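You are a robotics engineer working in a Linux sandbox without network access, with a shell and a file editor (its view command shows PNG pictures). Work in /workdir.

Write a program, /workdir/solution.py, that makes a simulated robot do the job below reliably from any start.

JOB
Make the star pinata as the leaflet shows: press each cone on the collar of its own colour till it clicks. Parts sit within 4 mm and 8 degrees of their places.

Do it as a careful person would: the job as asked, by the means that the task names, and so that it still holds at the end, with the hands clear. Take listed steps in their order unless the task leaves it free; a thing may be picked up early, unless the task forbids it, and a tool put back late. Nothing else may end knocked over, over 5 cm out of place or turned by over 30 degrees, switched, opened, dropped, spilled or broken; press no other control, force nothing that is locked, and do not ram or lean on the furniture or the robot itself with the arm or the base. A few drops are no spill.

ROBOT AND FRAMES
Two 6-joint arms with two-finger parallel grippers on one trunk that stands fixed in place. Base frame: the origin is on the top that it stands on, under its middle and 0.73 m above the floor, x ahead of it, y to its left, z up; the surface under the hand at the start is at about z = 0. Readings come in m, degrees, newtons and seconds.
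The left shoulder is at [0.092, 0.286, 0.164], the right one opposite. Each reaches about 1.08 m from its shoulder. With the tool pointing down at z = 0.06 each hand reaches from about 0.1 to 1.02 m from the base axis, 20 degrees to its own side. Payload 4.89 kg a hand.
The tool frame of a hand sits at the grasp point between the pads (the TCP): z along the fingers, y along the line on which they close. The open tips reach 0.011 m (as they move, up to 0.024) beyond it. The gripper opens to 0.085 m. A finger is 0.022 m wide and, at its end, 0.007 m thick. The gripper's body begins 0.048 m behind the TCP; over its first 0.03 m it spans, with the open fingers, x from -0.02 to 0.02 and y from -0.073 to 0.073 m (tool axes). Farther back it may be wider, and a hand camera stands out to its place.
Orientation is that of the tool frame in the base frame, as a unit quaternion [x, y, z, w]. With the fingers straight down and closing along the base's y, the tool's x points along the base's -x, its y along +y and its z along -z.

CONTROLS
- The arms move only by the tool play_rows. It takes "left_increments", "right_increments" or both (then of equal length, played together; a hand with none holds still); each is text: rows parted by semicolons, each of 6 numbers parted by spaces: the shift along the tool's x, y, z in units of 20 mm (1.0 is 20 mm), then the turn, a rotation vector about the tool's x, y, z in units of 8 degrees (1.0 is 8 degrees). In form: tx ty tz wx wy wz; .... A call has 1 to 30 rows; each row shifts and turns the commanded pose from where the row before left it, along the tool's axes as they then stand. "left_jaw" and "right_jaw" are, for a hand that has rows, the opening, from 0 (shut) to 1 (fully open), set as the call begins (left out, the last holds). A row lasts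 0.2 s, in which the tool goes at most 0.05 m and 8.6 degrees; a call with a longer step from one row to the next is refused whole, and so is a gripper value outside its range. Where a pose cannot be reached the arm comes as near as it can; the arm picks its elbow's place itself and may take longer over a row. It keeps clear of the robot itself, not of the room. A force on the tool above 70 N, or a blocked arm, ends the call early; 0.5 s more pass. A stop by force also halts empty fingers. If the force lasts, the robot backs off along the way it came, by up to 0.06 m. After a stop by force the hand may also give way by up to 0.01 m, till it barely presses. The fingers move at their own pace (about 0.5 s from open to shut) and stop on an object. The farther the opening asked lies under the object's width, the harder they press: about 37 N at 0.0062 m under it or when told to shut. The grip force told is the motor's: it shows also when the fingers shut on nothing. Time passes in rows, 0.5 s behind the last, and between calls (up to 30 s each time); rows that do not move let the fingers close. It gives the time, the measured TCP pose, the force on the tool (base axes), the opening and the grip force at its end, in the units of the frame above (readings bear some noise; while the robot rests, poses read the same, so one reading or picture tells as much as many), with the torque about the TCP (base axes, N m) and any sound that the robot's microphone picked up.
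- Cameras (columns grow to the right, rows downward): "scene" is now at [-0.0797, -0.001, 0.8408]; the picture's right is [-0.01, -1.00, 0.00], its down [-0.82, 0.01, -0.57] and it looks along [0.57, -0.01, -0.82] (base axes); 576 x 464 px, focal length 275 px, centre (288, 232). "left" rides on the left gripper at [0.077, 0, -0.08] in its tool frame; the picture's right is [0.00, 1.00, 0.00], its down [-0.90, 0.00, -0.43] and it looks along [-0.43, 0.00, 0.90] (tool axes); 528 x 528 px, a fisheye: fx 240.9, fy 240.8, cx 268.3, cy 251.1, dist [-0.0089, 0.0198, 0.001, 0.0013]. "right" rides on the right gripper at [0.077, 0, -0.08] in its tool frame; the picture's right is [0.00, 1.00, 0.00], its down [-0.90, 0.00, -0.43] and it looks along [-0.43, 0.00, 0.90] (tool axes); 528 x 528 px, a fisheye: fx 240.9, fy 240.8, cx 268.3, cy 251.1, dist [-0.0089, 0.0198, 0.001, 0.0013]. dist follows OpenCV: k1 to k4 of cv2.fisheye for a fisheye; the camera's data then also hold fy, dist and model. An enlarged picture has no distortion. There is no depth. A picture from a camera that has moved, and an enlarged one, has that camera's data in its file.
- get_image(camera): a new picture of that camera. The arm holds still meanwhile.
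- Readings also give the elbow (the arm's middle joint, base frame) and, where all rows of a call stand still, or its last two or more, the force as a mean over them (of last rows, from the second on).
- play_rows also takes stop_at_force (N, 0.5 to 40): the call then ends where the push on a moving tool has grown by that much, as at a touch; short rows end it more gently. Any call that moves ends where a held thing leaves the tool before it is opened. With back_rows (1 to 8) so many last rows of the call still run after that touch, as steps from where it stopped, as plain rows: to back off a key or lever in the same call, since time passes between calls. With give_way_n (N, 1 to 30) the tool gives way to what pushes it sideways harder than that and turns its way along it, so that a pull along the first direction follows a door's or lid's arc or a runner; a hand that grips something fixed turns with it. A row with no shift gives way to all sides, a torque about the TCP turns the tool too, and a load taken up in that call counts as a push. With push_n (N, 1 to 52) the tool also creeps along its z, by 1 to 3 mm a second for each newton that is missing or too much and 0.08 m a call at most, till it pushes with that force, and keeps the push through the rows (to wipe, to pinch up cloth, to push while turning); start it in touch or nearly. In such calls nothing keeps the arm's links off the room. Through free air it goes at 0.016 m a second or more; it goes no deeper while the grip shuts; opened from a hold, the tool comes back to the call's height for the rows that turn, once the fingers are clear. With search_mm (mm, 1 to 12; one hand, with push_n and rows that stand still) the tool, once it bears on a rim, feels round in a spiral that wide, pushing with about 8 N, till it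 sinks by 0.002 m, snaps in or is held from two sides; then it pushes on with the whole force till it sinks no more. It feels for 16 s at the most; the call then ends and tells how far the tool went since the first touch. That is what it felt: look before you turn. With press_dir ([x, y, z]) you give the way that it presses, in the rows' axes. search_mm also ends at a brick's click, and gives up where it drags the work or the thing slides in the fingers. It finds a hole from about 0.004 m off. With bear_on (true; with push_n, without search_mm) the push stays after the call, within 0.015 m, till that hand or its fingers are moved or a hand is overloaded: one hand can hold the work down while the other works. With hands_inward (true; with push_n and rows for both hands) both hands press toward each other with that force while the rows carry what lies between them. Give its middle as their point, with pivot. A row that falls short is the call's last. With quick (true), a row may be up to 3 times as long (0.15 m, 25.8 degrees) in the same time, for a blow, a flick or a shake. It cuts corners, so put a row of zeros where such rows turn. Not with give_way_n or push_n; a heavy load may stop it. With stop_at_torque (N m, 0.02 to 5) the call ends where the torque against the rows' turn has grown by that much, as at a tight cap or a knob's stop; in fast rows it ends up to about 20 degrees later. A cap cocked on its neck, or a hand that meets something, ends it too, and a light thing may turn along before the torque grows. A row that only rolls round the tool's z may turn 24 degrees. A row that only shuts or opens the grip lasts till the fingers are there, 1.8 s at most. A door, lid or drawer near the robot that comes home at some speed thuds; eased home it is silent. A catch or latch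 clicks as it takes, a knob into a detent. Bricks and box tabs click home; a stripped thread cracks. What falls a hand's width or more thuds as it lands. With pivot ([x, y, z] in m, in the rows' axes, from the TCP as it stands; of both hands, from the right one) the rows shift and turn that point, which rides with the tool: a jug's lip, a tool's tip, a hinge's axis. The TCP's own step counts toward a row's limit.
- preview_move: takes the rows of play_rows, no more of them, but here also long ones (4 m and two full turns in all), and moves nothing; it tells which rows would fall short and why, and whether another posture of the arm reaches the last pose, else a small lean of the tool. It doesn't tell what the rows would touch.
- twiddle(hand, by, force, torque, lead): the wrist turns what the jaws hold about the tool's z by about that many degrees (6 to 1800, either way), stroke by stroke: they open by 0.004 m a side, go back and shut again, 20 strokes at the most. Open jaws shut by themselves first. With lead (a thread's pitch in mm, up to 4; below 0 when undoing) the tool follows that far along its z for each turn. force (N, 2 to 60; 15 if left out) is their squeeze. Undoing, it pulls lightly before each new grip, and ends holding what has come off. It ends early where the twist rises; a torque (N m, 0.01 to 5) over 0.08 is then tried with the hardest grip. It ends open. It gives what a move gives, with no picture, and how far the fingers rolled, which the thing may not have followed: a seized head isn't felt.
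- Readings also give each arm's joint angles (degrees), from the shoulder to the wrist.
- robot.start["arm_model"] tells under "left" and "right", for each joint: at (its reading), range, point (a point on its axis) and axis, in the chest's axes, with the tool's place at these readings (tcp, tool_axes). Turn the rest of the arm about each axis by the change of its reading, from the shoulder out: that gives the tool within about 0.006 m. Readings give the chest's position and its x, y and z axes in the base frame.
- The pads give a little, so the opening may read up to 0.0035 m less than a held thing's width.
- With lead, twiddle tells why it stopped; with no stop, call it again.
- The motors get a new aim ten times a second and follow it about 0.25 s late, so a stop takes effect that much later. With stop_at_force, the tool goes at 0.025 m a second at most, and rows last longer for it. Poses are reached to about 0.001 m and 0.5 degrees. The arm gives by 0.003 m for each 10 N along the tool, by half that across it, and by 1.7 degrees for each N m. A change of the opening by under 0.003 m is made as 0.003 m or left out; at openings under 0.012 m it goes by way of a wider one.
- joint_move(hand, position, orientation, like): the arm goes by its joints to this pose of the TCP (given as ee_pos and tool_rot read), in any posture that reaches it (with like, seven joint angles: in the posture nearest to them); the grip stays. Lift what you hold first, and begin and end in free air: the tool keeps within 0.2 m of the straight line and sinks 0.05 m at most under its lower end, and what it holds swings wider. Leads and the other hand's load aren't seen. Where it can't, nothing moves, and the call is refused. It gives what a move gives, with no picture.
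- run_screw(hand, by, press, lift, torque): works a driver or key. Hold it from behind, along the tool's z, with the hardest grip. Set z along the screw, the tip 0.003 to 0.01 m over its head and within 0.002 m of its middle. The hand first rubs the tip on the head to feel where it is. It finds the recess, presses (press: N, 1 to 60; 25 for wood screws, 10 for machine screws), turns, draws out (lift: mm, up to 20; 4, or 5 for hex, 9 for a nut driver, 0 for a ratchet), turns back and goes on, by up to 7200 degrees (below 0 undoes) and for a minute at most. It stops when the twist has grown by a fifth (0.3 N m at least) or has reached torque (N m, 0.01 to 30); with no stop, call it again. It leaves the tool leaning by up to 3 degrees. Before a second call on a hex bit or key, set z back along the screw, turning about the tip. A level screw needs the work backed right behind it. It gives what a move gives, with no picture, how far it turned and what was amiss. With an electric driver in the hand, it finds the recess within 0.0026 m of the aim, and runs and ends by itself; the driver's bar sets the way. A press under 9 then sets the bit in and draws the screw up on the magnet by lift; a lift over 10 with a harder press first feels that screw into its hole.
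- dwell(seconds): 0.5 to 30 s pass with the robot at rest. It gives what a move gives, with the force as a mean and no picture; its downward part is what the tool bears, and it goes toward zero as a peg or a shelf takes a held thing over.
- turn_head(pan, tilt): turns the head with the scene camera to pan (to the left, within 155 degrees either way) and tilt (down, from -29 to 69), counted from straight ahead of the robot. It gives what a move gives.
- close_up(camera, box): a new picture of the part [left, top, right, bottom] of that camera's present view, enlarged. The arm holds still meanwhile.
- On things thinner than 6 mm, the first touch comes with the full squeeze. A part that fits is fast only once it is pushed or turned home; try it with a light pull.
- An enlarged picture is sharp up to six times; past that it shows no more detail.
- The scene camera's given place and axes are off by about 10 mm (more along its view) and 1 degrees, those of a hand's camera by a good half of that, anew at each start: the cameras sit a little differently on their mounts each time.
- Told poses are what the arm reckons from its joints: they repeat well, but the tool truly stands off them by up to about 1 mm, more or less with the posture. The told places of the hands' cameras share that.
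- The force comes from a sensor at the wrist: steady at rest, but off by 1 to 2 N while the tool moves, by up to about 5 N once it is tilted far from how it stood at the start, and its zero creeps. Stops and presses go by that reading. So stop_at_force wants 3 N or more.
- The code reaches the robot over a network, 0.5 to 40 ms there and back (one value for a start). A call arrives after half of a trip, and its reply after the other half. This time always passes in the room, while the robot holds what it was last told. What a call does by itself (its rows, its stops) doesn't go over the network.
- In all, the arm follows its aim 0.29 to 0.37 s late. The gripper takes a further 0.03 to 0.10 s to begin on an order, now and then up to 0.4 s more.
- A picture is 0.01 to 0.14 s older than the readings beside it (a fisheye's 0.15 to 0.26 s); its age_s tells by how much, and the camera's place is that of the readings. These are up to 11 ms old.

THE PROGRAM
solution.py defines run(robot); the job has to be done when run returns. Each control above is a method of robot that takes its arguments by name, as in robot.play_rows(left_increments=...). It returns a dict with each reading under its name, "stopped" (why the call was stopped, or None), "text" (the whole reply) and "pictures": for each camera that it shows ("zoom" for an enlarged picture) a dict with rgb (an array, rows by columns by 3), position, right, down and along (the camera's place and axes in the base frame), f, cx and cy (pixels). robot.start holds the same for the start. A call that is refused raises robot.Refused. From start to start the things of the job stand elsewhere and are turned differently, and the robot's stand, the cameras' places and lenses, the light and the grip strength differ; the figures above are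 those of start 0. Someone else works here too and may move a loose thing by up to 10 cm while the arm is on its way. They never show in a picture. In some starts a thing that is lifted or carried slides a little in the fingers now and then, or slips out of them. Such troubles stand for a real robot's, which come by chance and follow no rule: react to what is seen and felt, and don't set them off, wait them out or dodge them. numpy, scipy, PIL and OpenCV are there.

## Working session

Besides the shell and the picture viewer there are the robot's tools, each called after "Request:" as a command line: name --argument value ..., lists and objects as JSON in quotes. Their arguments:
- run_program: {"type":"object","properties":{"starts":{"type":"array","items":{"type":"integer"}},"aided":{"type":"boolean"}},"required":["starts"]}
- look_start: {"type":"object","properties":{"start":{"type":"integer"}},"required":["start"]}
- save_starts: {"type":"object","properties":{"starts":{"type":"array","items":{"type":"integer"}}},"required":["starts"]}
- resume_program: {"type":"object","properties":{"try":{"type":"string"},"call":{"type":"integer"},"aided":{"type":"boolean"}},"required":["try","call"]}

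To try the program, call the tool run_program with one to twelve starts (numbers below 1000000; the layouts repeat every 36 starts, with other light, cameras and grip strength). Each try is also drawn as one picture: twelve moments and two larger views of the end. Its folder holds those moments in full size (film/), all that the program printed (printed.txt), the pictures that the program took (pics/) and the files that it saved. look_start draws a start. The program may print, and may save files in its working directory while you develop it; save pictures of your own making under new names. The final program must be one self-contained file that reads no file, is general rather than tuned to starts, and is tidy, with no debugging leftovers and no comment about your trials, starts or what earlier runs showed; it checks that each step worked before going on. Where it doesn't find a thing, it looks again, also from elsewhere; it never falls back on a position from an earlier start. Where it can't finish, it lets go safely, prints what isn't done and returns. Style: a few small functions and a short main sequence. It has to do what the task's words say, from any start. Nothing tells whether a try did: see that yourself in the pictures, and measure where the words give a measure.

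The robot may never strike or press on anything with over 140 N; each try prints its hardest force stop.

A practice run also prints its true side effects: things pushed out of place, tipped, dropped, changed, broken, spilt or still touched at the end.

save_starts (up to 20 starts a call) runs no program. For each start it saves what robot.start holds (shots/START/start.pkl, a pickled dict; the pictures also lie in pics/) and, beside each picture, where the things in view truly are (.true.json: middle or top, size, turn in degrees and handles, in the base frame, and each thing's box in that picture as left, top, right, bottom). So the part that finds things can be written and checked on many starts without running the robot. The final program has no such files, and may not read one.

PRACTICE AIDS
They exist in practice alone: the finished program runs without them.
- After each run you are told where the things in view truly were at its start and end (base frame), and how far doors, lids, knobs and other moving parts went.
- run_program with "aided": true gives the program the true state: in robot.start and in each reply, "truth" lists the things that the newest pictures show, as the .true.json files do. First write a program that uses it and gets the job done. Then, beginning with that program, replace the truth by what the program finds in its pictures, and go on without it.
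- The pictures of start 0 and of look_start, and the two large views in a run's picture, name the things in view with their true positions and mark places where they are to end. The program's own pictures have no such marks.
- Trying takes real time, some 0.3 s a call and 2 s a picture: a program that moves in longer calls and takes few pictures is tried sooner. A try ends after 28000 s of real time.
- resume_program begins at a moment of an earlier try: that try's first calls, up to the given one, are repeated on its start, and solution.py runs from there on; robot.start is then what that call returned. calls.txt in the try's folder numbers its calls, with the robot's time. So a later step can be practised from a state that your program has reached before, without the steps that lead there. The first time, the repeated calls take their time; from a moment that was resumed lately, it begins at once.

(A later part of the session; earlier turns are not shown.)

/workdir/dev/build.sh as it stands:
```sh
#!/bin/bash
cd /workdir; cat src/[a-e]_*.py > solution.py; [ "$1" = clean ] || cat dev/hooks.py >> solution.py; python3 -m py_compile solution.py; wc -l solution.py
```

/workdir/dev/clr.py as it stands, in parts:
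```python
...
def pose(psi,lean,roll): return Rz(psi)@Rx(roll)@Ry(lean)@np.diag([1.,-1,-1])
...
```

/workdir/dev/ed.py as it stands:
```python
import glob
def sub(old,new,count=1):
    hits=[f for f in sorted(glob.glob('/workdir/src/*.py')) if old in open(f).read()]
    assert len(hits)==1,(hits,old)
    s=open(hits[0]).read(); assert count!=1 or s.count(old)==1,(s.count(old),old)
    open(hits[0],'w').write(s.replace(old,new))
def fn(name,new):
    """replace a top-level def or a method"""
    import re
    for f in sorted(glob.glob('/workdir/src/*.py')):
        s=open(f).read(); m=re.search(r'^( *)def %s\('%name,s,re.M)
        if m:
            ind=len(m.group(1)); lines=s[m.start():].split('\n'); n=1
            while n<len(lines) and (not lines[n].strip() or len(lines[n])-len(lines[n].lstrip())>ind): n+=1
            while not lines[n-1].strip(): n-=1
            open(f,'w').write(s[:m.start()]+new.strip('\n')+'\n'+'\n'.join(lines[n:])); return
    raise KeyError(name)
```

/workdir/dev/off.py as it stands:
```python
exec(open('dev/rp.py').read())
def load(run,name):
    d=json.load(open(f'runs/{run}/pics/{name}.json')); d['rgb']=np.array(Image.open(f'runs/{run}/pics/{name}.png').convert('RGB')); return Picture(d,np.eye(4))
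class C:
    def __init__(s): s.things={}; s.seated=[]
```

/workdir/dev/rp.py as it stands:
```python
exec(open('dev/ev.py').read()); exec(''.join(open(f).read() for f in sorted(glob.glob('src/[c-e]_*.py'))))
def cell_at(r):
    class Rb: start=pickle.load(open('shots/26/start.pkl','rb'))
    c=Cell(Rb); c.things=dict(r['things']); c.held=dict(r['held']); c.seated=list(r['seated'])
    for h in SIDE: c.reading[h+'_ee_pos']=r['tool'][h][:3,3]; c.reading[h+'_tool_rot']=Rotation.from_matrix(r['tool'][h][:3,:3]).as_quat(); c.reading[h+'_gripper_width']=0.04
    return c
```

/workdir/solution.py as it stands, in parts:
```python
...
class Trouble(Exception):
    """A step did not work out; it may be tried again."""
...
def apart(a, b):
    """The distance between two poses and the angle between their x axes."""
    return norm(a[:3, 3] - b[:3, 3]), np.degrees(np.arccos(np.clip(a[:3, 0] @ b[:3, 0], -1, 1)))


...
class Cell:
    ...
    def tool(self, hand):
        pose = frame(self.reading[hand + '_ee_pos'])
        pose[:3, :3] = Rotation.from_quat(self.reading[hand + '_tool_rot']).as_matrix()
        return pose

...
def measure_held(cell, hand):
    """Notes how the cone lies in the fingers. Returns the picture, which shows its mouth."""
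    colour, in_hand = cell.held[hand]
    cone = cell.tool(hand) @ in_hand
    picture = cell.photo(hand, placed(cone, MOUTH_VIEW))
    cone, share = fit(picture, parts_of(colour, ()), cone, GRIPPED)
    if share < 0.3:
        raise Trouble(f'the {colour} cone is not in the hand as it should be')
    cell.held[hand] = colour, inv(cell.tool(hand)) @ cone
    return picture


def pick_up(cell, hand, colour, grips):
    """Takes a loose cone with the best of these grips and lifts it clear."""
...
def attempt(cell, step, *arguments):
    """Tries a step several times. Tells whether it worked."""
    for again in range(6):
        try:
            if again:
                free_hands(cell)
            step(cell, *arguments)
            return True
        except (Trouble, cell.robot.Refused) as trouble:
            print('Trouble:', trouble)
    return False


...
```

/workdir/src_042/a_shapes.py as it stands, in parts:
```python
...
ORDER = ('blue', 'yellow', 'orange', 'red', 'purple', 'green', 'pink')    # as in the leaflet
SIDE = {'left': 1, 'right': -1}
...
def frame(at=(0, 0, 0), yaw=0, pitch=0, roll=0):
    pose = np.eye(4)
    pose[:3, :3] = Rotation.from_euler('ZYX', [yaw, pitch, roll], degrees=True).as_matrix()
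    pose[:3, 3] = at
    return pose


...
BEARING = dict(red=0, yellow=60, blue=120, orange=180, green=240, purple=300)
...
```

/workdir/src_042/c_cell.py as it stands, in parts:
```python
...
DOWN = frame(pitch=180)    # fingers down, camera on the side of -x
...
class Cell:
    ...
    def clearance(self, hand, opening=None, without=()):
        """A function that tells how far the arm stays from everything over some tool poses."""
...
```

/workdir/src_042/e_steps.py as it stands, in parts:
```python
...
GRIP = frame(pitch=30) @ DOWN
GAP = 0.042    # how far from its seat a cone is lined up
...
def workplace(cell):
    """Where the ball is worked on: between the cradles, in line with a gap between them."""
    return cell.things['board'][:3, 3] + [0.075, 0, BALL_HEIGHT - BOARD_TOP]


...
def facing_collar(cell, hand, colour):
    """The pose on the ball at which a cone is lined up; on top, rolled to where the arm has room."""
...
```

Request:
run_program --starts '[1049,1051,1052,1054,1055,1058,1061,1062,1064,1065,1070,1071]'

```text
start 1049: the program ran to its end; ended at 713 s after 394 calls; force stops 0; side effects: none; picture: runs/043_start1049/film.png
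truly, at the start (base frame, m): pinata ball middle [0.505, -0.071, 0.068], turned 19.0 degrees; red cone middle [0.565, -0.291, 0.037], turned 90.0 degrees; yellow cone middle [0.656, 0.295, 0.036], turned 180.0 degrees; blue cone middle [0.475, 0.295, 0.037], turned 90.0 degrees; orange cone middle [0.565, 0.295, 0.037], turned 90.0 degrees; green cone middle [0.655, -0.291, 0.037], turned 90.0 degrees; purple cone middle [0.475, -0.291, 0.037], turned 90.0 degrees; pink cone middle [0.652, 0.174, 0.028], turned 154.0 degrees; pinata board middle [0.535, 0.002, 0.019], turned 90.0 degrees; pinata leaflet middle [0.207, 0.017, 0.133], turned 94.0 degrees
truly, at the end (base frame, m): pinata ball middle [0.609, 0.0, 0.068], turned 29.0 degrees; red cone middle [0.734, 0.071, 0.067], turned 119.0 degrees; yellow cone middle [0.611, 0.144, 0.067], turned 179.0 degrees; blue cone middle [0.485, 0.074, 0.067], turned 57.0 degrees; orange cone middle [0.484, -0.07, 0.067], turned -61.0 degrees; green cone middle [0.607, -0.143, 0.067], turned -1.0 degrees; purple cone middle [0.733, -0.073, 0.067], turned 59.0 degrees; pink cone middle [0.609, 0.0, 0.196], turned 128.0 degrees; coconut bar middle [0.56, -0.691, 0.009], turned 5.0 degrees; milk fudge middle [0.42, -0.701, 0.009], turned -4.0 degrees
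The star is complete.

start 1051: the program ran to its end; ended at 835 s after 442 calls; force stops 0; side effects: none; picture: runs/043_start1051/film.png
truly, at the start (base frame, m): pinata ball middle [0.47, 0.009, 0.068], turned -62.0 degrees; red cone middle [0.565, -0.241, 0.037], turned 90.0 degrees; yellow cone middle [0.655, 0.345, 0.037], turned 90.0 degrees; blue cone middle [0.475, 0.345, 0.037], turned 90.0 degrees; orange cone middle [0.565, 0.345, 0.037], turned 90.0 degrees; green cone middle [0.655, -0.241, 0.037], turned 90.0 degrees; purple cone middle [0.475, -0.241, 0.037], turned 90.0 degrees; pink cone middle [0.649, 0.209, 0.026], turned -16.0 degrees; pinata board middle [0.535, 0.052, 0.019], turned 90.0 degrees; pinata leaflet middle [0.186, 0.003, 0.133], turned 81.0 degrees
truly, at the end (base frame, m): pinata ball middle [0.609, 0.051, 0.068], turned 29.0 degrees; red cone middle [0.735, 0.12, 0.067], turned 119.0 degrees; yellow cone middle [0.612, 0.194, 0.067], turned 179.0 degrees; blue cone middle [0.486, 0.125, 0.067], turned -119.0 degrees; orange cone middle [0.483, -0.019, 0.067], turned -61.0 degrees; green cone middle [0.606, -0.093, 0.067], turned -1.0 degrees; purple cone middle [0.732, -0.024, 0.067], turned 59.0 degrees; pink cone middle [0.609, 0.051, 0.196], turned 134.0 degrees; coconut bar middle [0.56, -0.641, 0.009], turned 5.0 degrees; milk fudge middle [0.42, -0.651, 0.009], turned -4.0 degrees; pinata board middle [0.535, 0.052, 0.019], turned 90.0 degrees; pink gift box right inner wall middle [0.53, -0.718, 0.001], turned to 0.0 degrees (shut 90.0, open 0.0)
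truly, parts that move: pink gift box right inner wall turns from 90 (shut) to 0 (open) degrees: 0 at the start, 0 to 0 on the way, 0 at the end
Trouble: the left hand did not get there (stopped in row 5 (left hand): the held thing left the tool; the commanded pose is now the measured one)
Trouble: the right hand has no grip
The star is complete.

start 1052: the program ran to its end; ended at 980 s after 483 calls; force stops 0; side effects: none; picture: runs/043_start1052/film.png
truly, at the start (base frame, m): pinata ball middle [0.519, -0.045, 0.068], turned 68.0 degrees; red cone middle [0.565, -0.241, 0.037], turned 90.0 degrees; yellow cone middle [0.655, 0.345, 0.037], turned 90.0 degrees; blue cone middle [0.475, 0.345, 0.037], turned 90.0 degrees; orange cone middle [0.565, 0.345, 0.037], turned 90.0 degrees; green cone middle [0.655, -0.241, 0.037], turned 90.0 degrees; purple cone middle [0.475, -0.241, 0.037], turned 90.0 degrees; pink cone middle [0.689, 0.209, 0.025], turned 175.0 degrees; pinata board middle [0.535, 0.052, 0.019], turned 90.0 degrees
truly, at the end (base frame, m): pinata ball middle [0.611, 0.052, 0.068], turned 30.0 degrees; red cone middle [0.736, 0.123, 0.067], turned 120.0 degrees; yellow cone middle [0.612, 0.196, 0.067], turned 180.0 degrees; blue cone middle [0.487, 0.125, 0.067], turned 60.0 degrees; orange cone middle [0.486, -0.019, 0.067], turned -60.0 degrees; green cone middle [0.61, -0.092, 0.067], turned 0.0 degrees; purple cone middle [0.735, -0.021, 0.067], turned 60.0 degrees; pink cone middle [0.611, 0.052, 0.196], turned -105.0 degrees; pinata board middle [0.535, 0.052, 0.019], turned 90.0 degrees; coconut bar middle [0.56, -0.641, 0.009], turned 5.0 degrees; milk fudge middle [0.42, -0.651, 0.009], turned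 -4.0 degrees; pink gift box right inner wall middle [0.53, -0.718, 0.001], turned to 0.0 degrees (shut 90.0, open 0.0); pinata leaflet middle [0.199, 0.027, 0.133], turned 102.0 degrees
truly, parts that move: pink gift box right inner wall turns from 90 (shut) to 0 (open) degrees: 0 at the start, 0 to 0 on the way, 0 at the end
Trouble: the right hand did not get there (stopped in row 7 (right hand): the held thing left the tool; the commanded pose is now the measured one)
Trouble: the left hand did not get there (stopped in row 6 (left hand): the held thing left the tool; the commanded pose is now the measured one)
Trouble: the left hand did not get there (stopped in row 10 (left hand): the held thing left the tool; the commanded pose is now the measured one)
The star is complete.

start 1054: the program ran to its end; ended at 686 s after 366 calls; force stops 0; side effects: none; picture: runs/043_start1054/film.png
truly, at the start (base frame, m): pinata ball middle [0.515, 0.001, 0.068], turned -102.0 degrees; red cone middle [0.565, -0.241, 0.037], turned 90.0 degrees; yellow cone middle [0.655, 0.345, 0.037], turned 90.0 degrees; blue cone middle [0.475, 0.345, 0.037], turned 90.0 degrees; orange cone middle [0.565, 0.345, 0.037], turned 90.0 degrees; green cone middle [0.655, -0.241, 0.037], turned 90.0 degrees; purple cone middle [0.475, -0.241, 0.037], turned 90.0 degrees; pink cone middle [0.342, 0.014, 0.022], turned 103.0 degrees; pinata board middle [0.535, 0.052, 0.019], turned 90.0 degrees
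truly, at the end (base frame, m): pinata ball middle [0.609, 0.051, 0.068], turned 29.0 degrees; red cone middle [0.735, 0.121, 0.067], turned -61.0 degrees; yellow cone middle [0.612, 0.195, 0.067], turned -1.0 degrees; blue cone middle [0.486, 0.125, 0.067], turned 58.0 degrees; orange cone middle [0.483, -0.018, 0.067], turned 119.0 degrees; green cone middle [0.606, -0.093, 0.067], turned 179.0 degrees; purple cone middle [0.732, -0.023, 0.067], turned -121.0 degrees; pink cone middle [0.609, 0.051, 0.196], turned -130.0 degrees; pinata board middle [0.535, 0.052, 0.019], turned 90.0 degrees; coconut bar middle [0.56, -0.641, 0.009], turned 5.0 degrees; milk fudge middle [0.42, -0.651, 0.009], turned -4.0 degrees
The star is complete.

start 1055: the program ran to its end; ended at 902 s after 502 calls; force stops 0; side effects: none; picture: runs/043_start1055/film.png
truly, at the start (base frame, m): pinata ball middle [0.522, 0.011, 0.068], turned -111.0 degrees; red cone middle [0.565, -0.341, 0.037], turned 90.0 degrees; yellow cone middle [0.655, 0.245, 0.037], turned 90.0 degrees; blue cone middle [0.475, 0.245, 0.037], turned 90.0 degrees; orange cone middle [0.565, 0.245, 0.037], turned 90.0 degrees; green cone middle [0.655, -0.341, 0.037], turned 90.0 degrees; purple cone middle [0.475, -0.341, 0.037], turned 90.0 degrees; pink cone middle [0.37, 0.309, 0.023], turned 153.0 degrees; pinata board middle [0.535, -0.048, 0.019], turned 90.0 degrees
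truly, at the end (base frame, m): pinata ball middle [0.612, -0.047, 0.068], turned 30.0 degrees; red cone middle [0.736, 0.025, 0.067], turned 120.0 degrees; yellow cone middle [0.612, 0.097, 0.067], turned 180.0 degrees; blue cone middle [0.487, 0.026, 0.067], turned -120.0 degrees; orange cone middle [0.487, -0.118, 0.067], turned -60.0 degrees; green cone middle [0.611, -0.19, 0.067], turned 0.0 degrees; purple cone middle [0.736, -0.119, 0.067], turned 60.0 degrees; pink cone middle [0.612, -0.047, 0.196], turned 121.0 degrees; pinata board middle [0.537, -0.048, 0.019], turned 90.0 degrees; coconut bar middle [0.56, -0.741, 0.009], turned 5.0 degrees
Trouble: the left hand did not get there (stopped in row 8 (left hand): the held thing left the tool; the commanded pose is now the measured one)
Trouble: the pink collar is not before the cone
The star is complete.

start 1058: the program ran to its end; ended at 814 s after 431 calls; force stops 0; side effects: none; picture: runs/043_start1058/film.png
truly, at the start (base frame, m): pinata ball middle [0.435, 0.043, 0.068], turned -126.0 degrees; red cone middle [0.565, -0.241, 0.037], turned 90.0 degrees; yellow cone middle [0.655, 0.345, 0.037], turned 90.0 degrees; blue cone middle [0.475, 0.345, 0.037], turned 90.0 degrees; orange cone middle [0.565, 0.345, 0.037], turned 90.0 degrees; green cone middle [0.655, -0.241, 0.037], turned 90.0 degrees; purple cone middle [0.475, -0.241, 0.037], turned 90.0 degrees; pink cone middle [0.396, 0.207, 0.027], turned -95.0 degrees; pinata board middle [0.535, 0.052, 0.019], turned 90.0 degrees; pinata leaflet middle [0.174, 0.039, 0.133], turned 87.0 degrees
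truly, at the end (base frame, m): pinata ball middle [0.61, 0.051, 0.068], turned 29.0 degrees; red cone middle [0.735, 0.121, 0.067], turned 119.0 degrees; yellow cone middle [0.612, 0.195, 0.067], turned 179.0 degrees; blue cone middle [0.486, 0.125, 0.067], turned -120.0 degrees; orange cone middle [0.484, -0.019, 0.067], turned -61.0 degrees; green cone middle [0.608, -0.093, 0.067], turned -1.0 degrees; purple cone middle [0.733, -0.022, 0.067], turned 59.0 degrees; pink cone middle [0.61, 0.051, 0.196], turned 169.0 degrees; pinata board middle [0.535, 0.052, 0.019], turned 90.0 degrees; coconut bar middle [0.56, -0.641, 0.009], turned 5.0 degrees; milk fudge middle [0.42, -0.651, 0.009], turned -4.0 degrees; pink gift box right inner wall middle [0.53, -0.718, 0.001], turned to 0.0 degrees (shut 90.0, open 0.0)
truly, parts that move: pink gift box right inner wall turns from 90 (shut) to 0 (open) degrees: 0 at the start, 0 to 0 on the way, 0 at the end
The star is complete.

start 1061: the program ran to its end; ended at 812 s after 419 calls; force stops 0; side effects: none; picture: runs/043_start1061/film.png
truly, at the start (base frame, m): pinata ball middle [0.441, -0.071, 0.068], turned -147.0 degrees; red cone middle [0.565, -0.341, 0.037], turned 90.0 degrees; yellow cone middle [0.655, 0.245, 0.037], turned 90.0 degrees; blue cone middle [0.475, 0.245, 0.037], turned 90.0 degrees; orange cone middle [0.565, 0.245, 0.037], turned 90.0 degrees; green cone middle [0.655, -0.341, 0.037], turned 90.0 degrees; purple cone middle [0.475, -0.341, 0.037], turned 90.0 degrees; pink cone middle [0.579, 0.005, 0.027], turned 101.0 degrees; pinata board middle [0.535, -0.048, 0.019], turned 90.0 degrees
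truly, at the end (base frame, m): pinata ball middle [0.607, -0.046, 0.068], turned 29.0 degrees; red cone middle [0.732, 0.024, 0.067], turned 119.0 degrees; yellow cone middle [0.609, 0.098, 0.067], turned 179.0 degrees; blue cone middle [0.483, 0.028, 0.067], turned -121.0 degrees; orange cone middle [0.481, -0.115, 0.067], turned -61.0 degrees; green cone middle [0.604, -0.19, 0.067], turned 179.0 degrees; purple cone middle [0.73, -0.12, 0.067], turned 59.0 degrees; pink cone middle [0.607, -0.046, 0.196], turned 63.0 degrees; pinata board middle [0.535, -0.048, 0.019], turned 90.0 degrees
Trouble: the left hand did not get there (stopped in row 11 (left hand): the held thing left the tool; the commanded pose is now the measured one)
The star is complete.

start 1062: the program ran to its end; ended at 846 s after 453 calls; force stops 0; side effects: none; picture: runs/043_start1062/film.png
truly, at the start (base frame, m): pinata ball middle [0.566, 0.055, 0.068], turned -152.0 degrees; red cone middle [0.565, -0.241, 0.037], turned 90.0 degrees; yellow cone middle [0.655, 0.345, 0.037], turned 90.0 degrees; blue cone middle [0.475, 0.345, 0.037], turned 90.0 degrees; orange cone middle [0.565, 0.345, 0.037], turned 90.0 degrees; green cone middle [0.655, -0.241, 0.037], turned 90.0 degrees; purple cone middle [0.475, -0.241, 0.037], turned 90.0 degrees; pink cone middle [0.361, 0.341, 0.023], turned 93.0 degrees; pinata board middle [0.535, 0.052, 0.019], turned 90.0 degrees; pinata leaflet middle [0.171, 0.024, 0.133], turned 88.0 degrees
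truly, at the end (base frame, m): pinata ball middle [0.61, 0.052, 0.068], turned 30.0 degrees; red cone middle [0.735, 0.123, 0.067], turned -60.0 degrees; yellow cone middle [0.611, 0.196, 0.067], turned 180.0 degrees; blue cone middle [0.486, 0.125, 0.067], turned -120.0 degrees; orange cone middle [0.485, -0.019, 0.067], turned -60.0 degrees; green cone middle [0.609, -0.092, 0.067], turned 0.0 degrees; purple cone middle [0.734, -0.021, 0.067], turned 60.0 degrees; pink cone middle [0.61, 0.052, 0.196], turned 165.0 degrees; pinata board middle [0.535, 0.052, 0.019], turned 90.0 degrees; coconut bar middle [0.56, -0.641, 0.009], turned 5.0 degrees
truly, parts that move: pink gift box right inner wall turns from 90 (shut) to 0 (open) degrees: 0 at the start, 0 to 0 on the way, 0 at the end
The star is complete.

start 1064: the program ran to its end; ended at 704 s after 391 calls; force stops 0; side effects: none; picture: runs/043_start1064/film.png
truly, at the start (base frame, m): pinata ball middle [0.492, 0.09, 0.068], turned -133.0 degrees; red cone middle [0.565, -0.241, 0.037], turned 90.0 degrees; yellow cone middle [0.655, 0.345, 0.037], turned 90.0 degrees; blue cone middle [0.475, 0.345, 0.037], turned 90.0 degrees; orange cone middle [0.565, 0.345, 0.037], turned 90.0 degrees; green cone middle [0.655, -0.241, 0.037], turned 90.0 degrees; purple cone middle [0.475, -0.241, 0.037], turned 90.0 degrees; pink cone middle [0.356, 0.338, 0.023], turned -31.0 degrees; pinata leaflet middle [0.205, -0.011, 0.133], turned 98.0 degrees; pinata board middle [0.535, 0.052, 0.019], turned 90.0 degrees
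truly, at the end (base frame, m): pinata ball middle [0.609, 0.054, 0.068], turned 29.0 degrees; red cone middle [0.734, 0.124, 0.067], turned 119.0 degrees; yellow cone middle [0.611, 0.198, 0.067], turned 179.0 degrees; blue cone middle [0.485, 0.128, 0.067], turned -121.0 degrees; orange cone middle [0.483, -0.015, 0.067], turned -61.0 degrees; green cone middle [0.606, -0.089, 0.067], turned 179.0 degrees; purple cone middle [0.732, -0.019, 0.067], turned -121.0 degrees; pink cone middle [0.609, 0.054, 0.196], turned -86.0 degrees; pinata board middle [0.535, 0.052, 0.019], turned 90.0 degrees; coconut bar middle [0.56, -0.641, 0.009], turned 5.0 degrees; milk fudge middle [0.42, -0.651, 0.009], turned -4.0 degrees; pink gift box right inner wall middle [0.53, -0.718, 0.001], turned to 0.0 degrees (shut 90.0, open 0.0)
truly, parts that move: pink gift box right inner wall turns from 90 (shut) to 0 (open) degrees: 0 at the start, 0 to 0 on the way, 0 at the end
The star is complete.

start 1065: the program ran to its end; ended at 692 s after 376 calls; force stops 0; side effects: none; picture: runs/043_start1065/film.png
truly, at the start (base frame, m): pinata ball middle [0.563, -0.002, 0.068], turned -29.0 degrees; red cone middle [0.565, -0.341, 0.037], turned 90.0 degrees; yellow cone middle [0.655, 0.245, 0.037], turned 90.0 degrees; blue cone middle [0.475, 0.245, 0.037], turned 90.0 degrees; orange cone middle [0.565, 0.245, 0.037], turned 90.0 degrees; green cone middle [0.655, -0.341, 0.037], turned 90.0 degrees; purple cone middle [0.475, -0.341, 0.037], turned 90.0 degrees; pink cone middle [0.341, 0.019, 0.022], turned -142.0 degrees; pinata board middle [0.535, -0.048, 0.019], turned 90.0 degrees
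truly, at the end (base frame, m): pinata ball middle [0.61, -0.046, 0.068], turned 31.0 degrees; red cone middle [0.734, 0.028, 0.067], turned 121.0 degrees; yellow cone middle [0.608, 0.098, 0.067], turned -179.0 degrees; blue cone middle [0.485, 0.024, 0.067], turned -119.0 degrees; orange cone middle [0.487, -0.12, 0.067], turned -59.0 degrees; green cone middle [0.612, -0.19, 0.067], turned 1.0 degrees; purple cone middle [0.736, -0.116, 0.067], turned 61.0 degrees; pink cone middle [0.61, -0.046, 0.196], turned -96.0 degrees; pinata board middle [0.535, -0.048, 0.019], turned 90.0 degrees; coconut bar middle [0.56, -0.741, 0.009], turned 5.0 degrees
The star is complete.

start 1070: the program ran to its end; ended at 933 s after 481 calls; force stops 0; side effects: none; picture: runs/043_start1070/film.png
truly, at the start (base frame, m): pinata ball middle [0.585, 0.008, 0.068], turned -22.0 degrees; red cone middle [0.565, -0.241, 0.037], turned 90.0 degrees; yellow cone middle [0.655, 0.345, 0.037], turned 90.0 degrees; blue cone middle [0.475, 0.345, 0.037], turned 90.0 degrees; orange cone middle [0.565, 0.345, 0.037], turned 90.0 degrees; green cone middle [0.655, -0.241, 0.037], turned 90.0 degrees; purple cone middle [0.475, -0.241, 0.037], turned 90.0 degrees; pink cone middle [0.444, 0.113, 0.027], turned -41.0 degrees; pinata board middle [0.535, 0.052, 0.019], turned 90.0 degrees; pinata leaflet middle [0.2, -0.002, 0.133], turned 92.0 degrees
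truly, at the end (base frame, m): pinata ball middle [0.61, 0.052, 0.068], turned 29.0 degrees; red cone middle [0.736, 0.122, 0.067], turned -61.0 degrees; yellow cone middle [0.612, 0.196, 0.067], turned 179.0 degrees; blue cone middle [0.486, 0.126, 0.067], turned -121.0 degrees; orange cone middle [0.484, -0.018, 0.067], turned 119.0 degrees; green cone middle [0.608, -0.092, 0.067], turned 179.0 degrees; purple cone middle [0.733, -0.022, 0.067], turned -121.0 degrees; pink cone middle [0.61, 0.052, 0.196], turned 171.0 degrees; coconut bar middle [0.56, -0.641, 0.009], turned 5.0 degrees; milk fudge middle [0.42, -0.651, 0.009], turned -4.0 degrees; pinata board middle [0.535, 0.052, 0.019], turned 90.0 degrees; pink gift box right inner wall middle [0.53, -0.718, 0.001], turned to 0.0 degrees (shut 90.0, open 0.0)
truly, parts that move: pink gift box right inner wall turns from 90 (shut) to 0 (open) degrees: 0 at the start, 0 to 0 on the way, 0 at the end
Trouble: the left hand did not get there (stopped in row 8 (left hand): the held thing left the tool; the commanded pose is now the measured one)
Trouble: the left hand did not get there (stopped in row 6 (left hand): the held thing left the tool; the commanded pose is now the measured one)
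The star is complete.

start 1071: the program ran to its end; ended at 731 s after 380 calls; force stops 0; side effects: none; picture: runs/043_start1071/film.png
truly, at the start (base frame, m): pinata ball middle [0.464, 0.056, 0.068], turned 131.0 degrees; red cone middle [0.565, -0.241, 0.037], turned 90.0 degrees; yellow cone middle [0.655, 0.345, 0.037], turned 90.0 degrees; blue cone middle [0.475, 0.345, 0.037], turned 90.0 degrees; orange cone middle [0.565, 0.345, 0.037], turned 90.0 degrees; green cone middle [0.655, -0.241, 0.037], turned 90.0 degrees; purple cone middle [0.475, -0.241, 0.037], turned 90.0 degrees; pink cone middle [0.357, 0.244, 0.023], turned 28.0 degrees; pinata board middle [0.535, 0.052, 0.019], turned 90.0 degrees
truly, at the end (base frame, m): pinata ball middle [0.609, 0.054, 0.068], turned 30.0 degrees; red cone middle [0.733, 0.126, 0.067], turned 120.0 degrees; yellow cone middle [0.609, 0.198, 0.067], turned -180.0 degrees; blue cone middle [0.484, 0.126, 0.067], turned -119.0 degrees; orange cone middle [0.485, -0.018, 0.067], turned -60.0 degrees; green cone middle [0.609, -0.089, 0.067], turned -180.0 degrees; purple cone middle [0.734, -0.017, 0.067], turned -120.0 degrees; pink cone middle [0.609, 0.054, 0.196], turned 139.0 degrees; coconut bar middle [0.56, -0.641, 0.009], turned 5.0 degrees; pinata board middle [0.535, 0.052, 0.019], turned 90.0 degrees; milk fudge middle [0.42, -0.651, 0.009], turned -4.0 degrees; pink gift box right inner wall middle [0.53, -0.718, 0.001], turned to 0.0 degrees (shut 90.0, open 0.0)
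truly, parts that move: pink gift box right inner wall turns from 90 (shut) to 0 (open) degrees: 0 at the start, 0 to 0 on the way, 0 at the end
The star is complete.
```

View /workdir/runs/043_start1055/film.png

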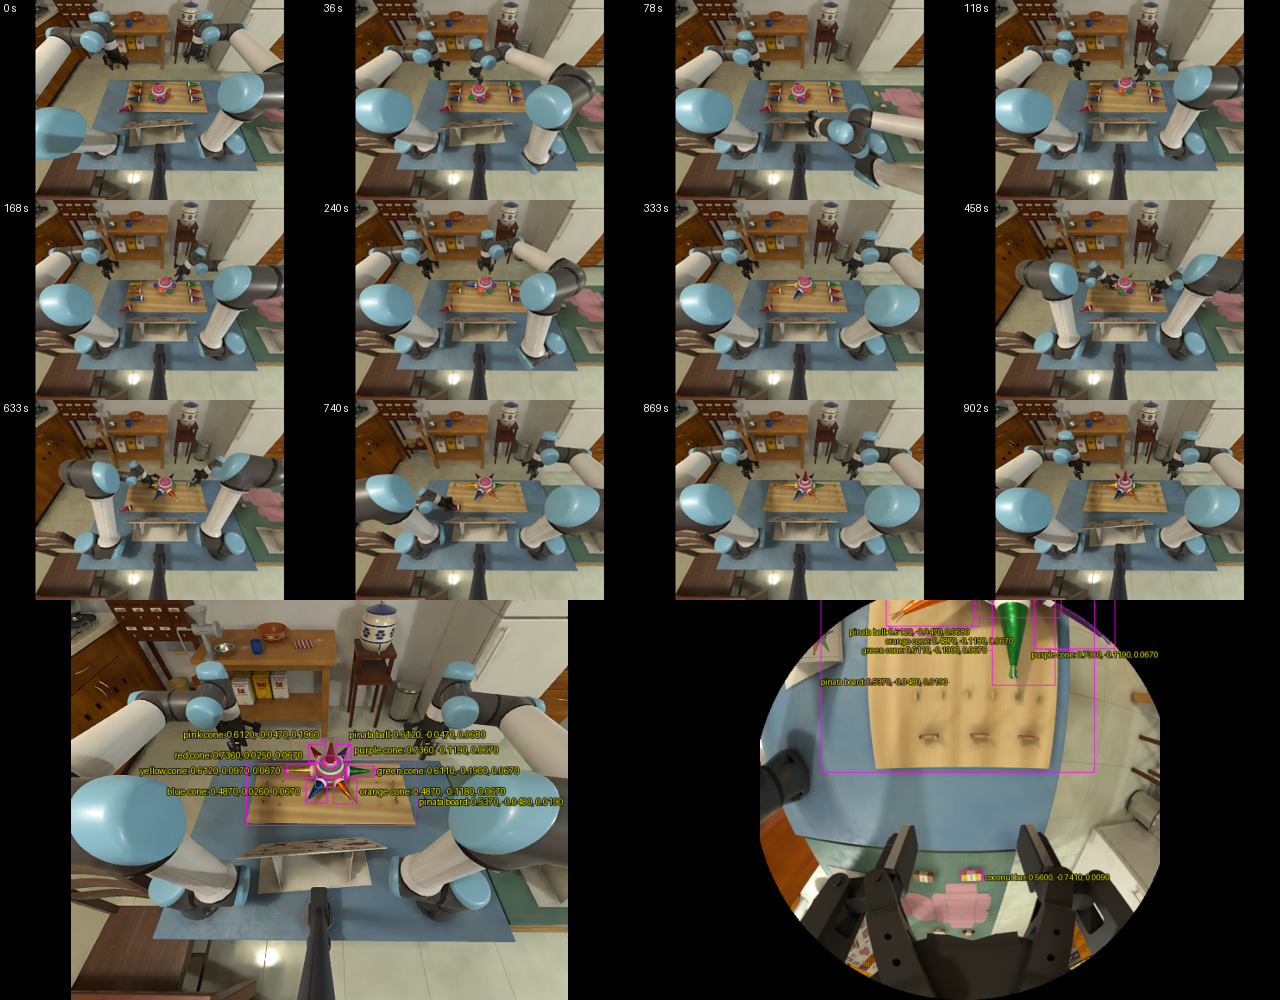

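```bash
cd /workdir && python3 - <<'EOF'
import glob,os,json
from PIL import Image,ImageDraw
fs=sorted(glob.glob('runs/043_start1055/pics/*.png')); print(len(fs),[os.path.basename(f)[:-4] for f in fs[-22:]])
fs=fs[-20:]
W=Image.new('RGB',(5*256,4*240))
for i,f in enumerate(fs):
    m=Image.open(f).convert('RGB'); m.thumbnail((256,240)); ImageDraw.Draw(m).text((3,3),os.path.basename(f),fill=(255,255,0)); W.paste(m,(256*(i%5),240*(i//5)))
W.save('m1055.png')
EOF
```

```text
83 ['424_zoom', '427_zoom', '449_zoom', '458_zoom', '461_zoom', '462_left', '464_zoom', '465_left', '491_zoom', '492_left', '494_zoom', '495_left', '506_zoom', '509_zoom', '515_zoom', '518_zoom', '519_left', '521_zoom', '522_left', '534_zoom', '538_scene', '552_scene']
```

View /workdir/m1055.png

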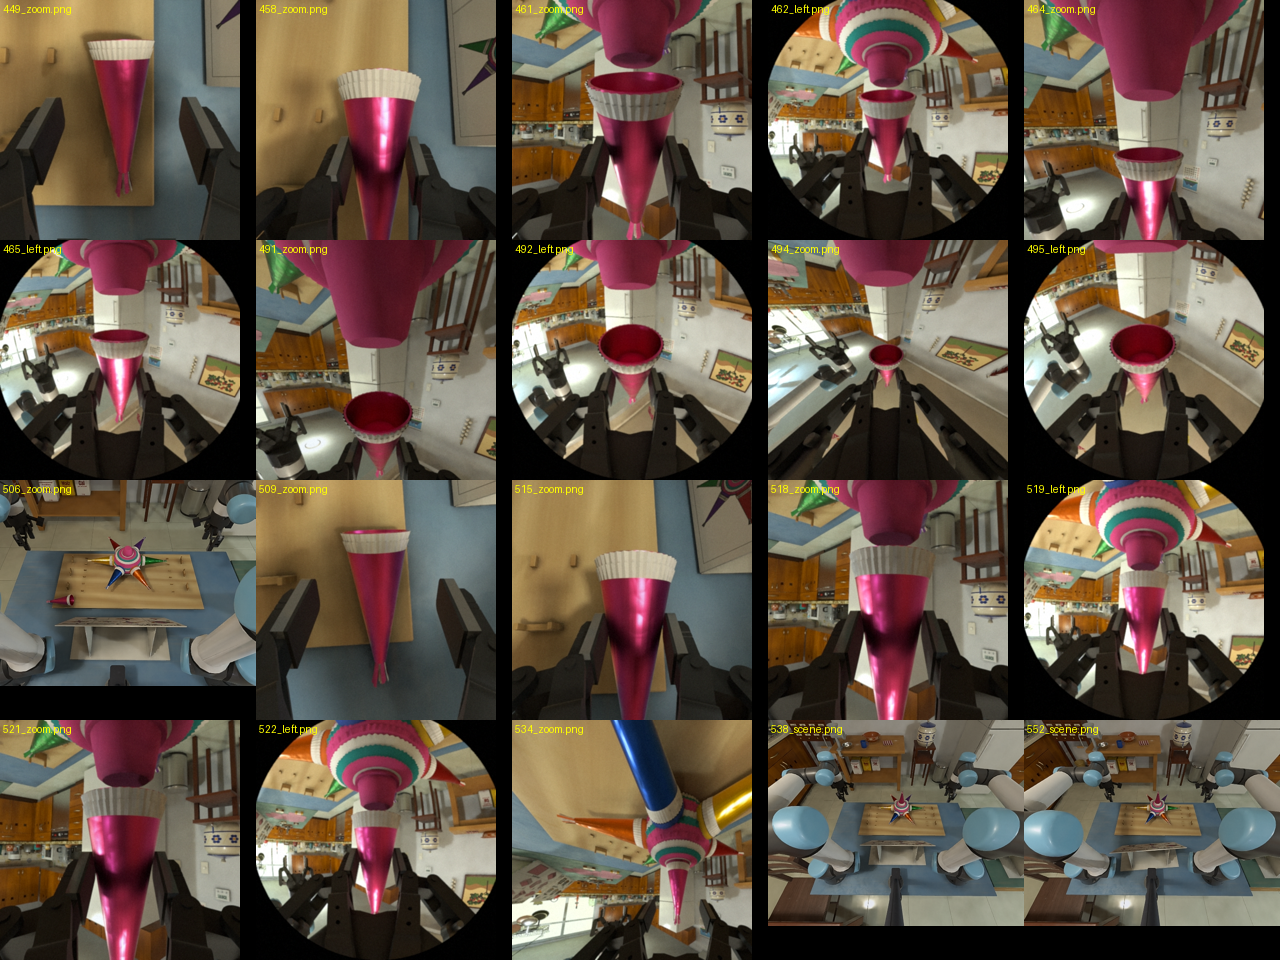

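```bash
cd /workdir && cat > /tmp/h.py <<'EOF'
exec(open('dev/off.py').read())
A=[]
for f in sorted(glob.glob('runs/0[23]*/rec.pkl')):
    try: R=pickle.load(open(f,'rb'))
    except Exception: continue
    for r in R:
        if r['who']=='on_collar' or not r['held']: continue
        for h,(c,ih) in r['held'].items():
            if r['who'] in('measure_held','line_up'):
                d=GRIP@ih; A.append((np.degrees(np.arcsin(d[2,0])),np.degrees(np.arcsin(d[1,0])),f[5:-8],c))
p=np.array([a[0] for a in A]); print(len(p),'pitch percentiles',np.percentile(p,[0,1,5,50,95,99,100]).round(1),'yaw max',max(abs(a[1]) for a in A).round(1))
print(sorted({(round(a[0]),a[2],a[3]) for a in A if abs(a[0])>8}))
# room of the empty gripper and arm at the seated pose, against the tilt
cell=cell_at(dict(things={},held={},seated=[],tool={h:frame((0.54,0.38*s,0.27),90*s)@DOWN for h,s in SIDE.items()}))
cell.things=dict(board=frame((0.535,-0.048,0.009)),leaflet=frame((0.2,0,0)))
for colour,k in (('yellow',1),('green',5),('pink',6)):
    cell.seated=list(ORDER[:k]); cell.things['ball']=frame(workplace(cell),90-BEARING[colour] if colour!='pink' else 30)
    facing=cell.things['ball']@facing_collar(cell,'left',colour)@frame((-GAP,0,0)); cl=cell.clearance('left',0.037)
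    print(colour,[(t,round(1000*cl(facing@frame(pitch=t)@GRIP))) for t in range(-25,26,5)])
# the tilt in the pictures of start 1055
for n,t in (('458_zoom',0),('461_zoom',0),('464_zoom',-20),('491_zoom',-40)):
    p=load('043_start1055',n); print(n,'camera at',p.pose[:3,3].round(3),'looks',p.pose[:3,2].round(2))
EOF
OMP_NUM_THREADS=1 python3 /tmp/h.py
```

```text
597 pitch percentiles [-23.3 -17.8  -3.2   0.2   2.6   3.9   5.6] yaw max 7.5
[(-23, '027_start37', 'pink'), (-22, '027_start37', 'pink'), (-20, '024_start13', 'yellow'), (-18, '024_start13', 'yellow'), (-18, '027_start66', 'purple'), (-16, '027_start66', 'blue'), (-12, '027_start37', 'red'), (-8, '022_start17', 'pink'), (-8, '024_start37', 'purple')]
yellow [(-25, 17), (-20, 17), (-15, 16), (-10, 15), (-5, 14), (0, 13), (5, 13), (10, 12), (15, 11), (20, 11), (25, 10)]
green [(-25, 17), (-20, 17), (-15, 16), (-10, 15), (-5, 14), (0, 13), (5, 13), (10, 12), (15, 11), (20, 11), (25, 10)]
pink [(-25, -5), (-20, 7), (-15, 16), (-10, 15), (-5, 14), (0, 13), (5, 13), (10, 12), (15, 11), (20, 11), (25, 10)]
458_zoom camera at [0.385 0.219 0.202] looks [ 0.01 -0.21 -0.98]
461_zoom camera at [0.524 0.04  0.203] looks [ 0.71 -0.7  -0.08]
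464_zoom camera at [0.545 0.018 0.176] looks [ 0.67 -0.66  0.35]
491_zoom camera at [0.549 0.015 0.173] looks [ 0.65 -0.64  0.41]
```

```bash
cd /workdir && python3 - <<'EOF'
import sys; sys.path.insert(0,'/workdir/dev')
from ed import *
sub('''    cell.held[hand] = colour, inv(cell.tool(hand)) @ cone
    return picture
''','''    cell.held[hand] = colour, inv(cell.tool(hand)) @ cone
    if apart(cell.held[hand][1], inv(GRIP))[1] > 15:    # leaning to match, the hand would hit the ball
        raise Trouble(f'the {colour} cone has tilted in the fingers')
    return picture
''')
EOF
sh dev/build.sh && cat >> solution.py <<'EOF'
_mh=measure_held; _done=set()
def measure_held(cell,hand):
    p=_mh(cell,hand); c=cell.held[hand][0]
    if abs(cell.things['board'][1,3])<0.02 and c in('blue','red','green') and sys._getframe(1).f_code.co_name=='line_up' and c not in _done:
        _done.add(c); raise Trouble('forced regrip of '+c)
    return p
EOF
```

```text
1219 solution.py
```

Request:
run_program --starts '[1055,1049,1056]' --aided true

```text
start 1055: the program ran to its end; ended at 910 s after 497 calls; force stops 0; side effects: none; picture: runs/044_start1055/film.png
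truly, at the start (base frame, m): pinata ball middle [0.522, 0.011, 0.068], turned -111.0 degrees; red cone middle [0.565, -0.341, 0.037], turned 90.0 degrees; yellow cone middle [0.655, 0.245, 0.037], turned 90.0 degrees; blue cone middle [0.475, 0.245, 0.037], turned 90.0 degrees; orange cone middle [0.565, 0.245, 0.037], turned 90.0 degrees; green cone middle [0.655, -0.341, 0.037], turned 90.0 degrees; purple cone middle [0.475, -0.341, 0.037], turned 90.0 degrees; pink cone middle [0.37, 0.309, 0.023], turned 153.0 degrees; pinata board middle [0.535, -0.048, 0.019], turned 90.0 degrees
truly, at the end (base frame, m): pinata ball middle [0.609, -0.048, 0.068], turned 29.0 degrees; red cone middle [0.736, 0.021, 0.067], turned -61.0 degrees; yellow cone middle [0.613, 0.096, 0.067], turned 179.0 degrees; blue cone middle [0.487, 0.027, 0.067], turned -121.0 degrees; orange cone middle [0.483, -0.117, 0.067], turned -61.0 degrees; green cone middle [0.606, -0.192, 0.067], turned 179.0 degrees; purple cone middle [0.732, -0.123, 0.067], turned -121.0 degrees; pink cone middle [0.609, -0.048, 0.196], turned -27.0 degrees; pinata board middle [0.535, -0.048, 0.019], turned 90.0 degrees; coconut bar middle [0.56, -0.741, 0.009], turned 5.0 degrees
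truly, parts that move: pink gift box right lid wing turns from 90 (shut) to 0 (open) degrees: 0 at the start, 0 to 0 on the way, 0 at the end; pink gift box right inner wall turns from 90 (shut) to 0 (open) degrees: 0 at the start, 0 to 0 on the way, 0 at the end; pink gift box right back ear turns from 90 (shut) to 0 (open) degrees: 0 at the start, 0 to 0 on the way, 0 at the end
Trouble: the red cone has tilted in the fingers
Trouble: the right hand did not get there (stopped in row 4 (right hand): the held thing left the tool; the commanded pose is now the measured one)
Trouble: the left hand did not get there (stopped in row 8 (left hand): the held thing left the tool; the commanded pose is now the measured one)
The star is complete.

start 1049: the program ran to its end; ended at 969 s after 521 calls; force stops 0; side effects: none; picture: runs/044_start1049/film.png
truly, at the start (base frame, m): pinata ball middle [0.505, -0.071, 0.068], turned 19.0 degrees; red cone middle [0.565, -0.291, 0.037], turned 90.0 degrees; yellow cone middle [0.656, 0.295, 0.036], turned 180.0 degrees; blue cone middle [0.475, 0.295, 0.037], turned 90.0 degrees; orange cone middle [0.565, 0.295, 0.037], turned 90.0 degrees; green cone middle [0.655, -0.291, 0.037], turned 90.0 degrees; purple cone middle [0.475, -0.291, 0.037], turned 90.0 degrees; pink cone middle [0.652, 0.174, 0.028], turned 154.0 degrees; pinata board middle [0.535, 0.002, 0.019], turned 90.0 degrees; pinata leaflet middle [0.207, 0.017, 0.133], turned 94.0 degrees
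truly, at the end (base frame, m): pinata ball middle [0.611, 0.0, 0.068], turned 29.0 degrees; red cone middle [0.737, 0.069, 0.067], turned 119.0 degrees; yellow cone middle [0.614, 0.144, 0.067], turned 179.0 degrees; blue cone middle [0.488, 0.074, 0.067], turned -121.0 degrees; orange cone middle [0.486, -0.07, 0.067], turned -61.0 degrees; green cone middle [0.609, -0.144, 0.067], turned -1.0 degrees; purple cone middle [0.735, -0.074, 0.067], turned 59.0 degrees; pink cone middle [0.611, 0.0, 0.196], turned 126.0 degrees; coconut bar middle [0.56, -0.691, 0.009], turned 5.0 degrees; milk fudge middle [0.42, -0.701, 0.009], turned -4.0 degrees
Trouble: the right hand has no grip
Trouble: forced regrip of blue
Trouble: forced regrip of red
Trouble: forced regrip of green
The star is complete.

start 1056: the program ran to its end; ended at 1310 s after 661 calls; force stops 0; side effects: none; picture: runs/044_start1056/film.png
truly, at the start (base frame, m): pinata ball middle [0.58, 0.026, 0.068], turned -148.0 degrees; red cone middle [0.515, -0.291, 0.037], turned 90.0 degrees; yellow cone middle [0.605, 0.295, 0.037], turned 90.0 degrees; blue cone middle [0.425, 0.295, 0.037], turned 90.0 degrees; orange cone middle [0.515, 0.295, 0.037], turned 90.0 degrees; green cone middle [0.605, -0.291, 0.037], turned 90.0 degrees; purple cone middle [0.425, -0.291, 0.037], turned 90.0 degrees; pink cone middle [0.366, 0.13, 0.027], turned -91.0 degrees; pinata board middle [0.485, 0.002, 0.019], turned 90.0 degrees
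truly, at the end (base frame, m): pinata ball middle [0.563, 0.003, 0.068], turned 30.0 degrees; red cone middle [0.687, 0.075, 0.067], turned -60.0 degrees; yellow cone middle [0.563, 0.147, 0.067], turned -180.0 degrees; blue cone middle [0.438, 0.075, 0.067], turned -120.0 degrees; orange cone middle [0.438, -0.069, 0.067], turned 120.0 degrees; green cone middle [0.563, -0.141, 0.067], turned 180.0 degrees; purple cone middle [0.687, -0.069, 0.067], turned 60.0 degrees; pink cone middle [0.563, 0.003, 0.196], turned 150.0 degrees; pinata board middle [0.485, 0.002, 0.019], turned 90.0 degrees
truly, parts that move: pink gift box right inner wall turns from 90 (shut) to 0 (open) degrees: 0 at the start, 0 to 0 on the way, 0 at the end; pink gift box right wall top turns from 90 (shut) to 0 (open) degrees: 0 at the start, 0 to 0 on the way, 0 at the end; pink gift box right back ear turns from 90 (shut) to 0 (open) degrees: 0 at the start, 0 to 0 on the way, 0 at the end; pink gift box right outer wall turns from 90 (shut) to 0 (open) degrees: -0 at the start, -0 to -0 on the way, -0 at the end; pink gift box right lid wing turns from 90 (shut) to 0 (open) degrees: 0 at the start, 0 to 0 on the way, 0 at the end; pink gift box right front ear turns from 90 (shut) to 0 (open) degrees: -0 at the start, -0 to -0 on the way, -0 at the end
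Trouble: forced regrip of blue
Trouble: the left hand did not get there (stopped in row 12 (left hand): the held thing left the tool; the commanded pose is now the measured one)
Trouble: forced regrip of red
Trouble: the right hand did not get there (stopped in row 8 (right hand): the held thing left the tool; the commanded pose is now the measured one)
Trouble: the right hand did not get there (stopped in row 8 (right hand): the held thing left the tool; the commanded pose is now the measured one)
Trouble: forced regrip of green
Trouble: the pink cone has tilted in the fingers
Trouble: the pink cone has tilted in the fingers
The star is complete.
```

```bash
cd /workdir && awk '/fit_cone pink/{f=1} f' runs/044_start1056/debug.txt | grep -v "push_home (\|relax\|squeeze\|look_for" | cut -c1-140 | head -48; grep -B3 "TROUBLE in line_up the red cone has" runs/044_start1055/debug.txt | cut -c1-140
```

```text
 1135 fit_cone pink #578
 1135 pick_up left pink #579
 1141   spot p92 look_at pink [0.94] (386,445,20) -0 err(-0.0,0.8,1.3) tilt 98.3/98
 1141 grasp left #581
 1150   width 0.0389 14.3 off (0.1,0.1,0.7) F [ 0.5 -0.6 -1.3]
 1153   fit p93 measure_held pink 0.85 moved (-0.2,0.9,-8.3) (0.0,12.5,-0.3) err(0.1,1.5,-1.4) tilt 110.7/112
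 1153 line_up left #588
 1164   RETIGHTEN 0.0374 16.7
 1164   fit p94 measure_held pink 0.92 moved (-3.9,-0.3,0.9) (-0.0,2.6,0.2) err(0.6,1.3,0.8) tilt 2.7/2
 1164   TROUBLE in line_up the pink cone has tilted in the fingers
 1164   TROUBLE in fit_cone the pink cone has tilted in the fingers
 1164 put_aside left #592
 1188 fit_cone pink #601
 1188 pick_up left pink #602
 1195   spot p96 look_at pink [0.96] (387,444,20) 0 err(-0.3,0.4,1.4) tilt 98.2/98
 1195 grasp left #604
 1204   width 0.0385 14.6 off (0.4,-0.2,1.1) F [ 0.7 -0.1 -0.7]
 1207   fit p97 measure_held pink 0.85 moved (-1.5,0.4,-13.1) (-0.0,22.3,-0.1) err(-0.2,0.8,-1.7) tilt 120.1/121
 1207   TROUBLE in pick_up the pink cone has tilted in the fingers
 1207   TROUBLE in fit_cone the pink cone has tilted in the fingers
 1207 put_aside left #611
 1225 fit_cone pink #619
 1225 pick_up left pink #620
 1232   spot p99 look_at pink [0.97] (387,444,20) 0 err(0.4,1.0,1.4) tilt 98.1/98
 1232 grasp left #622
 1240   width 0.0385 16.3 off (-0.4,-0.1,-0.7) F [ 0.4  0.  -1.2]
 1242   fit p100 measure_held pink 0.97 moved (-0.6,0.9,-2.7) (0.0,-1.0,-0.4) err(0.0,0.6,-1.2) tilt 97.2/98
 1242 line_up left #628
 1251   fit p101 measure_held pink 0.92 moved (1.0,-0.4,0.7) (-0.0,-0.9,-0.1) err(0.7,1.3,0.6) tilt 1.0/1
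 1251   fit p102 line_up ball 0.59 moved (-0.7,-0.8,-0.3) (-0.2,-0.1,-0.4) err(0.9,0.5,-0.7) yaw -0.3
 1252 push_home left #633
 1258    #637 None {'heard': 'snap'}
 1265 check_seat left pink #641
 1265   fit p103 on_collar ball 0.81 moved (-0.2,-0.2,0.3) (-0.2,-0.1,0.3) err(0.8,0.2,-0.4) yaw -0.1
 1265   fit p103 on_collar pink 0.85 moved (0.4,-0.4,-0.0) (0.0,0.0,-0.1) err(-0.3,0.3,0.8) tilt 0.4/0
 1273 carry_leaflet #645
 1284 grasp right #648
 1290   width 0.0032 23.9 off (0.3,-0.0,-0.8) F [-1.9 -1.  -0.3]
 1310 END calls 661 pictures 106 real 1406
  430   fit p41 measure_held red 0.61 moved (-11.5,0.1,9.2) (0.0,14.4,1.2) err(0.5,11.9,16.8) tilt 104.5/113
  430   fit p41 measure_held ball 0.77 moved (1.2,-0.5,0.1) (0.0,-0.0,-0.1) err(-0.1,-0.9,0.8) yaw 0.4
  432   fit p42 measure_held red 0.68 moved (-3.0,0.0,2.6) (-0.0,7.9,-1.5) err(0.6,18.3,15.4) tilt 98.4/99
  432   TROUBLE in line_up the red cone has tilted in the fingers
```

```bash
cd /workdir && python3 - <<'EOF'
import sys; sys.path.insert(0,'/workdir/dev')
from ed import *
sub("for again in range(6):","for again in range(8):")
EOF
sh dev/build.sh clean; awk 'length>110' solution.py | wc -l; grep -c "_S\[\|debug\|pickle\|truth\|forced" solution.py; diff solution_042.py solution.py; cp solution.py solution_045.py; md5sum solution.py
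```

```text
1133 solution.py
0
0
852a853,854
>     if apart(cell.held[hand][1], inv(GRIP))[1] > 15:    # leaning to match, the hand would hit the ball
>         raise Trouble(f'the {colour} cone has tilted in the fingers')
1106c1108
<     for again in range(6):
---
>     for again in range(8):
8b9222fae9bf9b30a3a82abe63460178  solution.py
```

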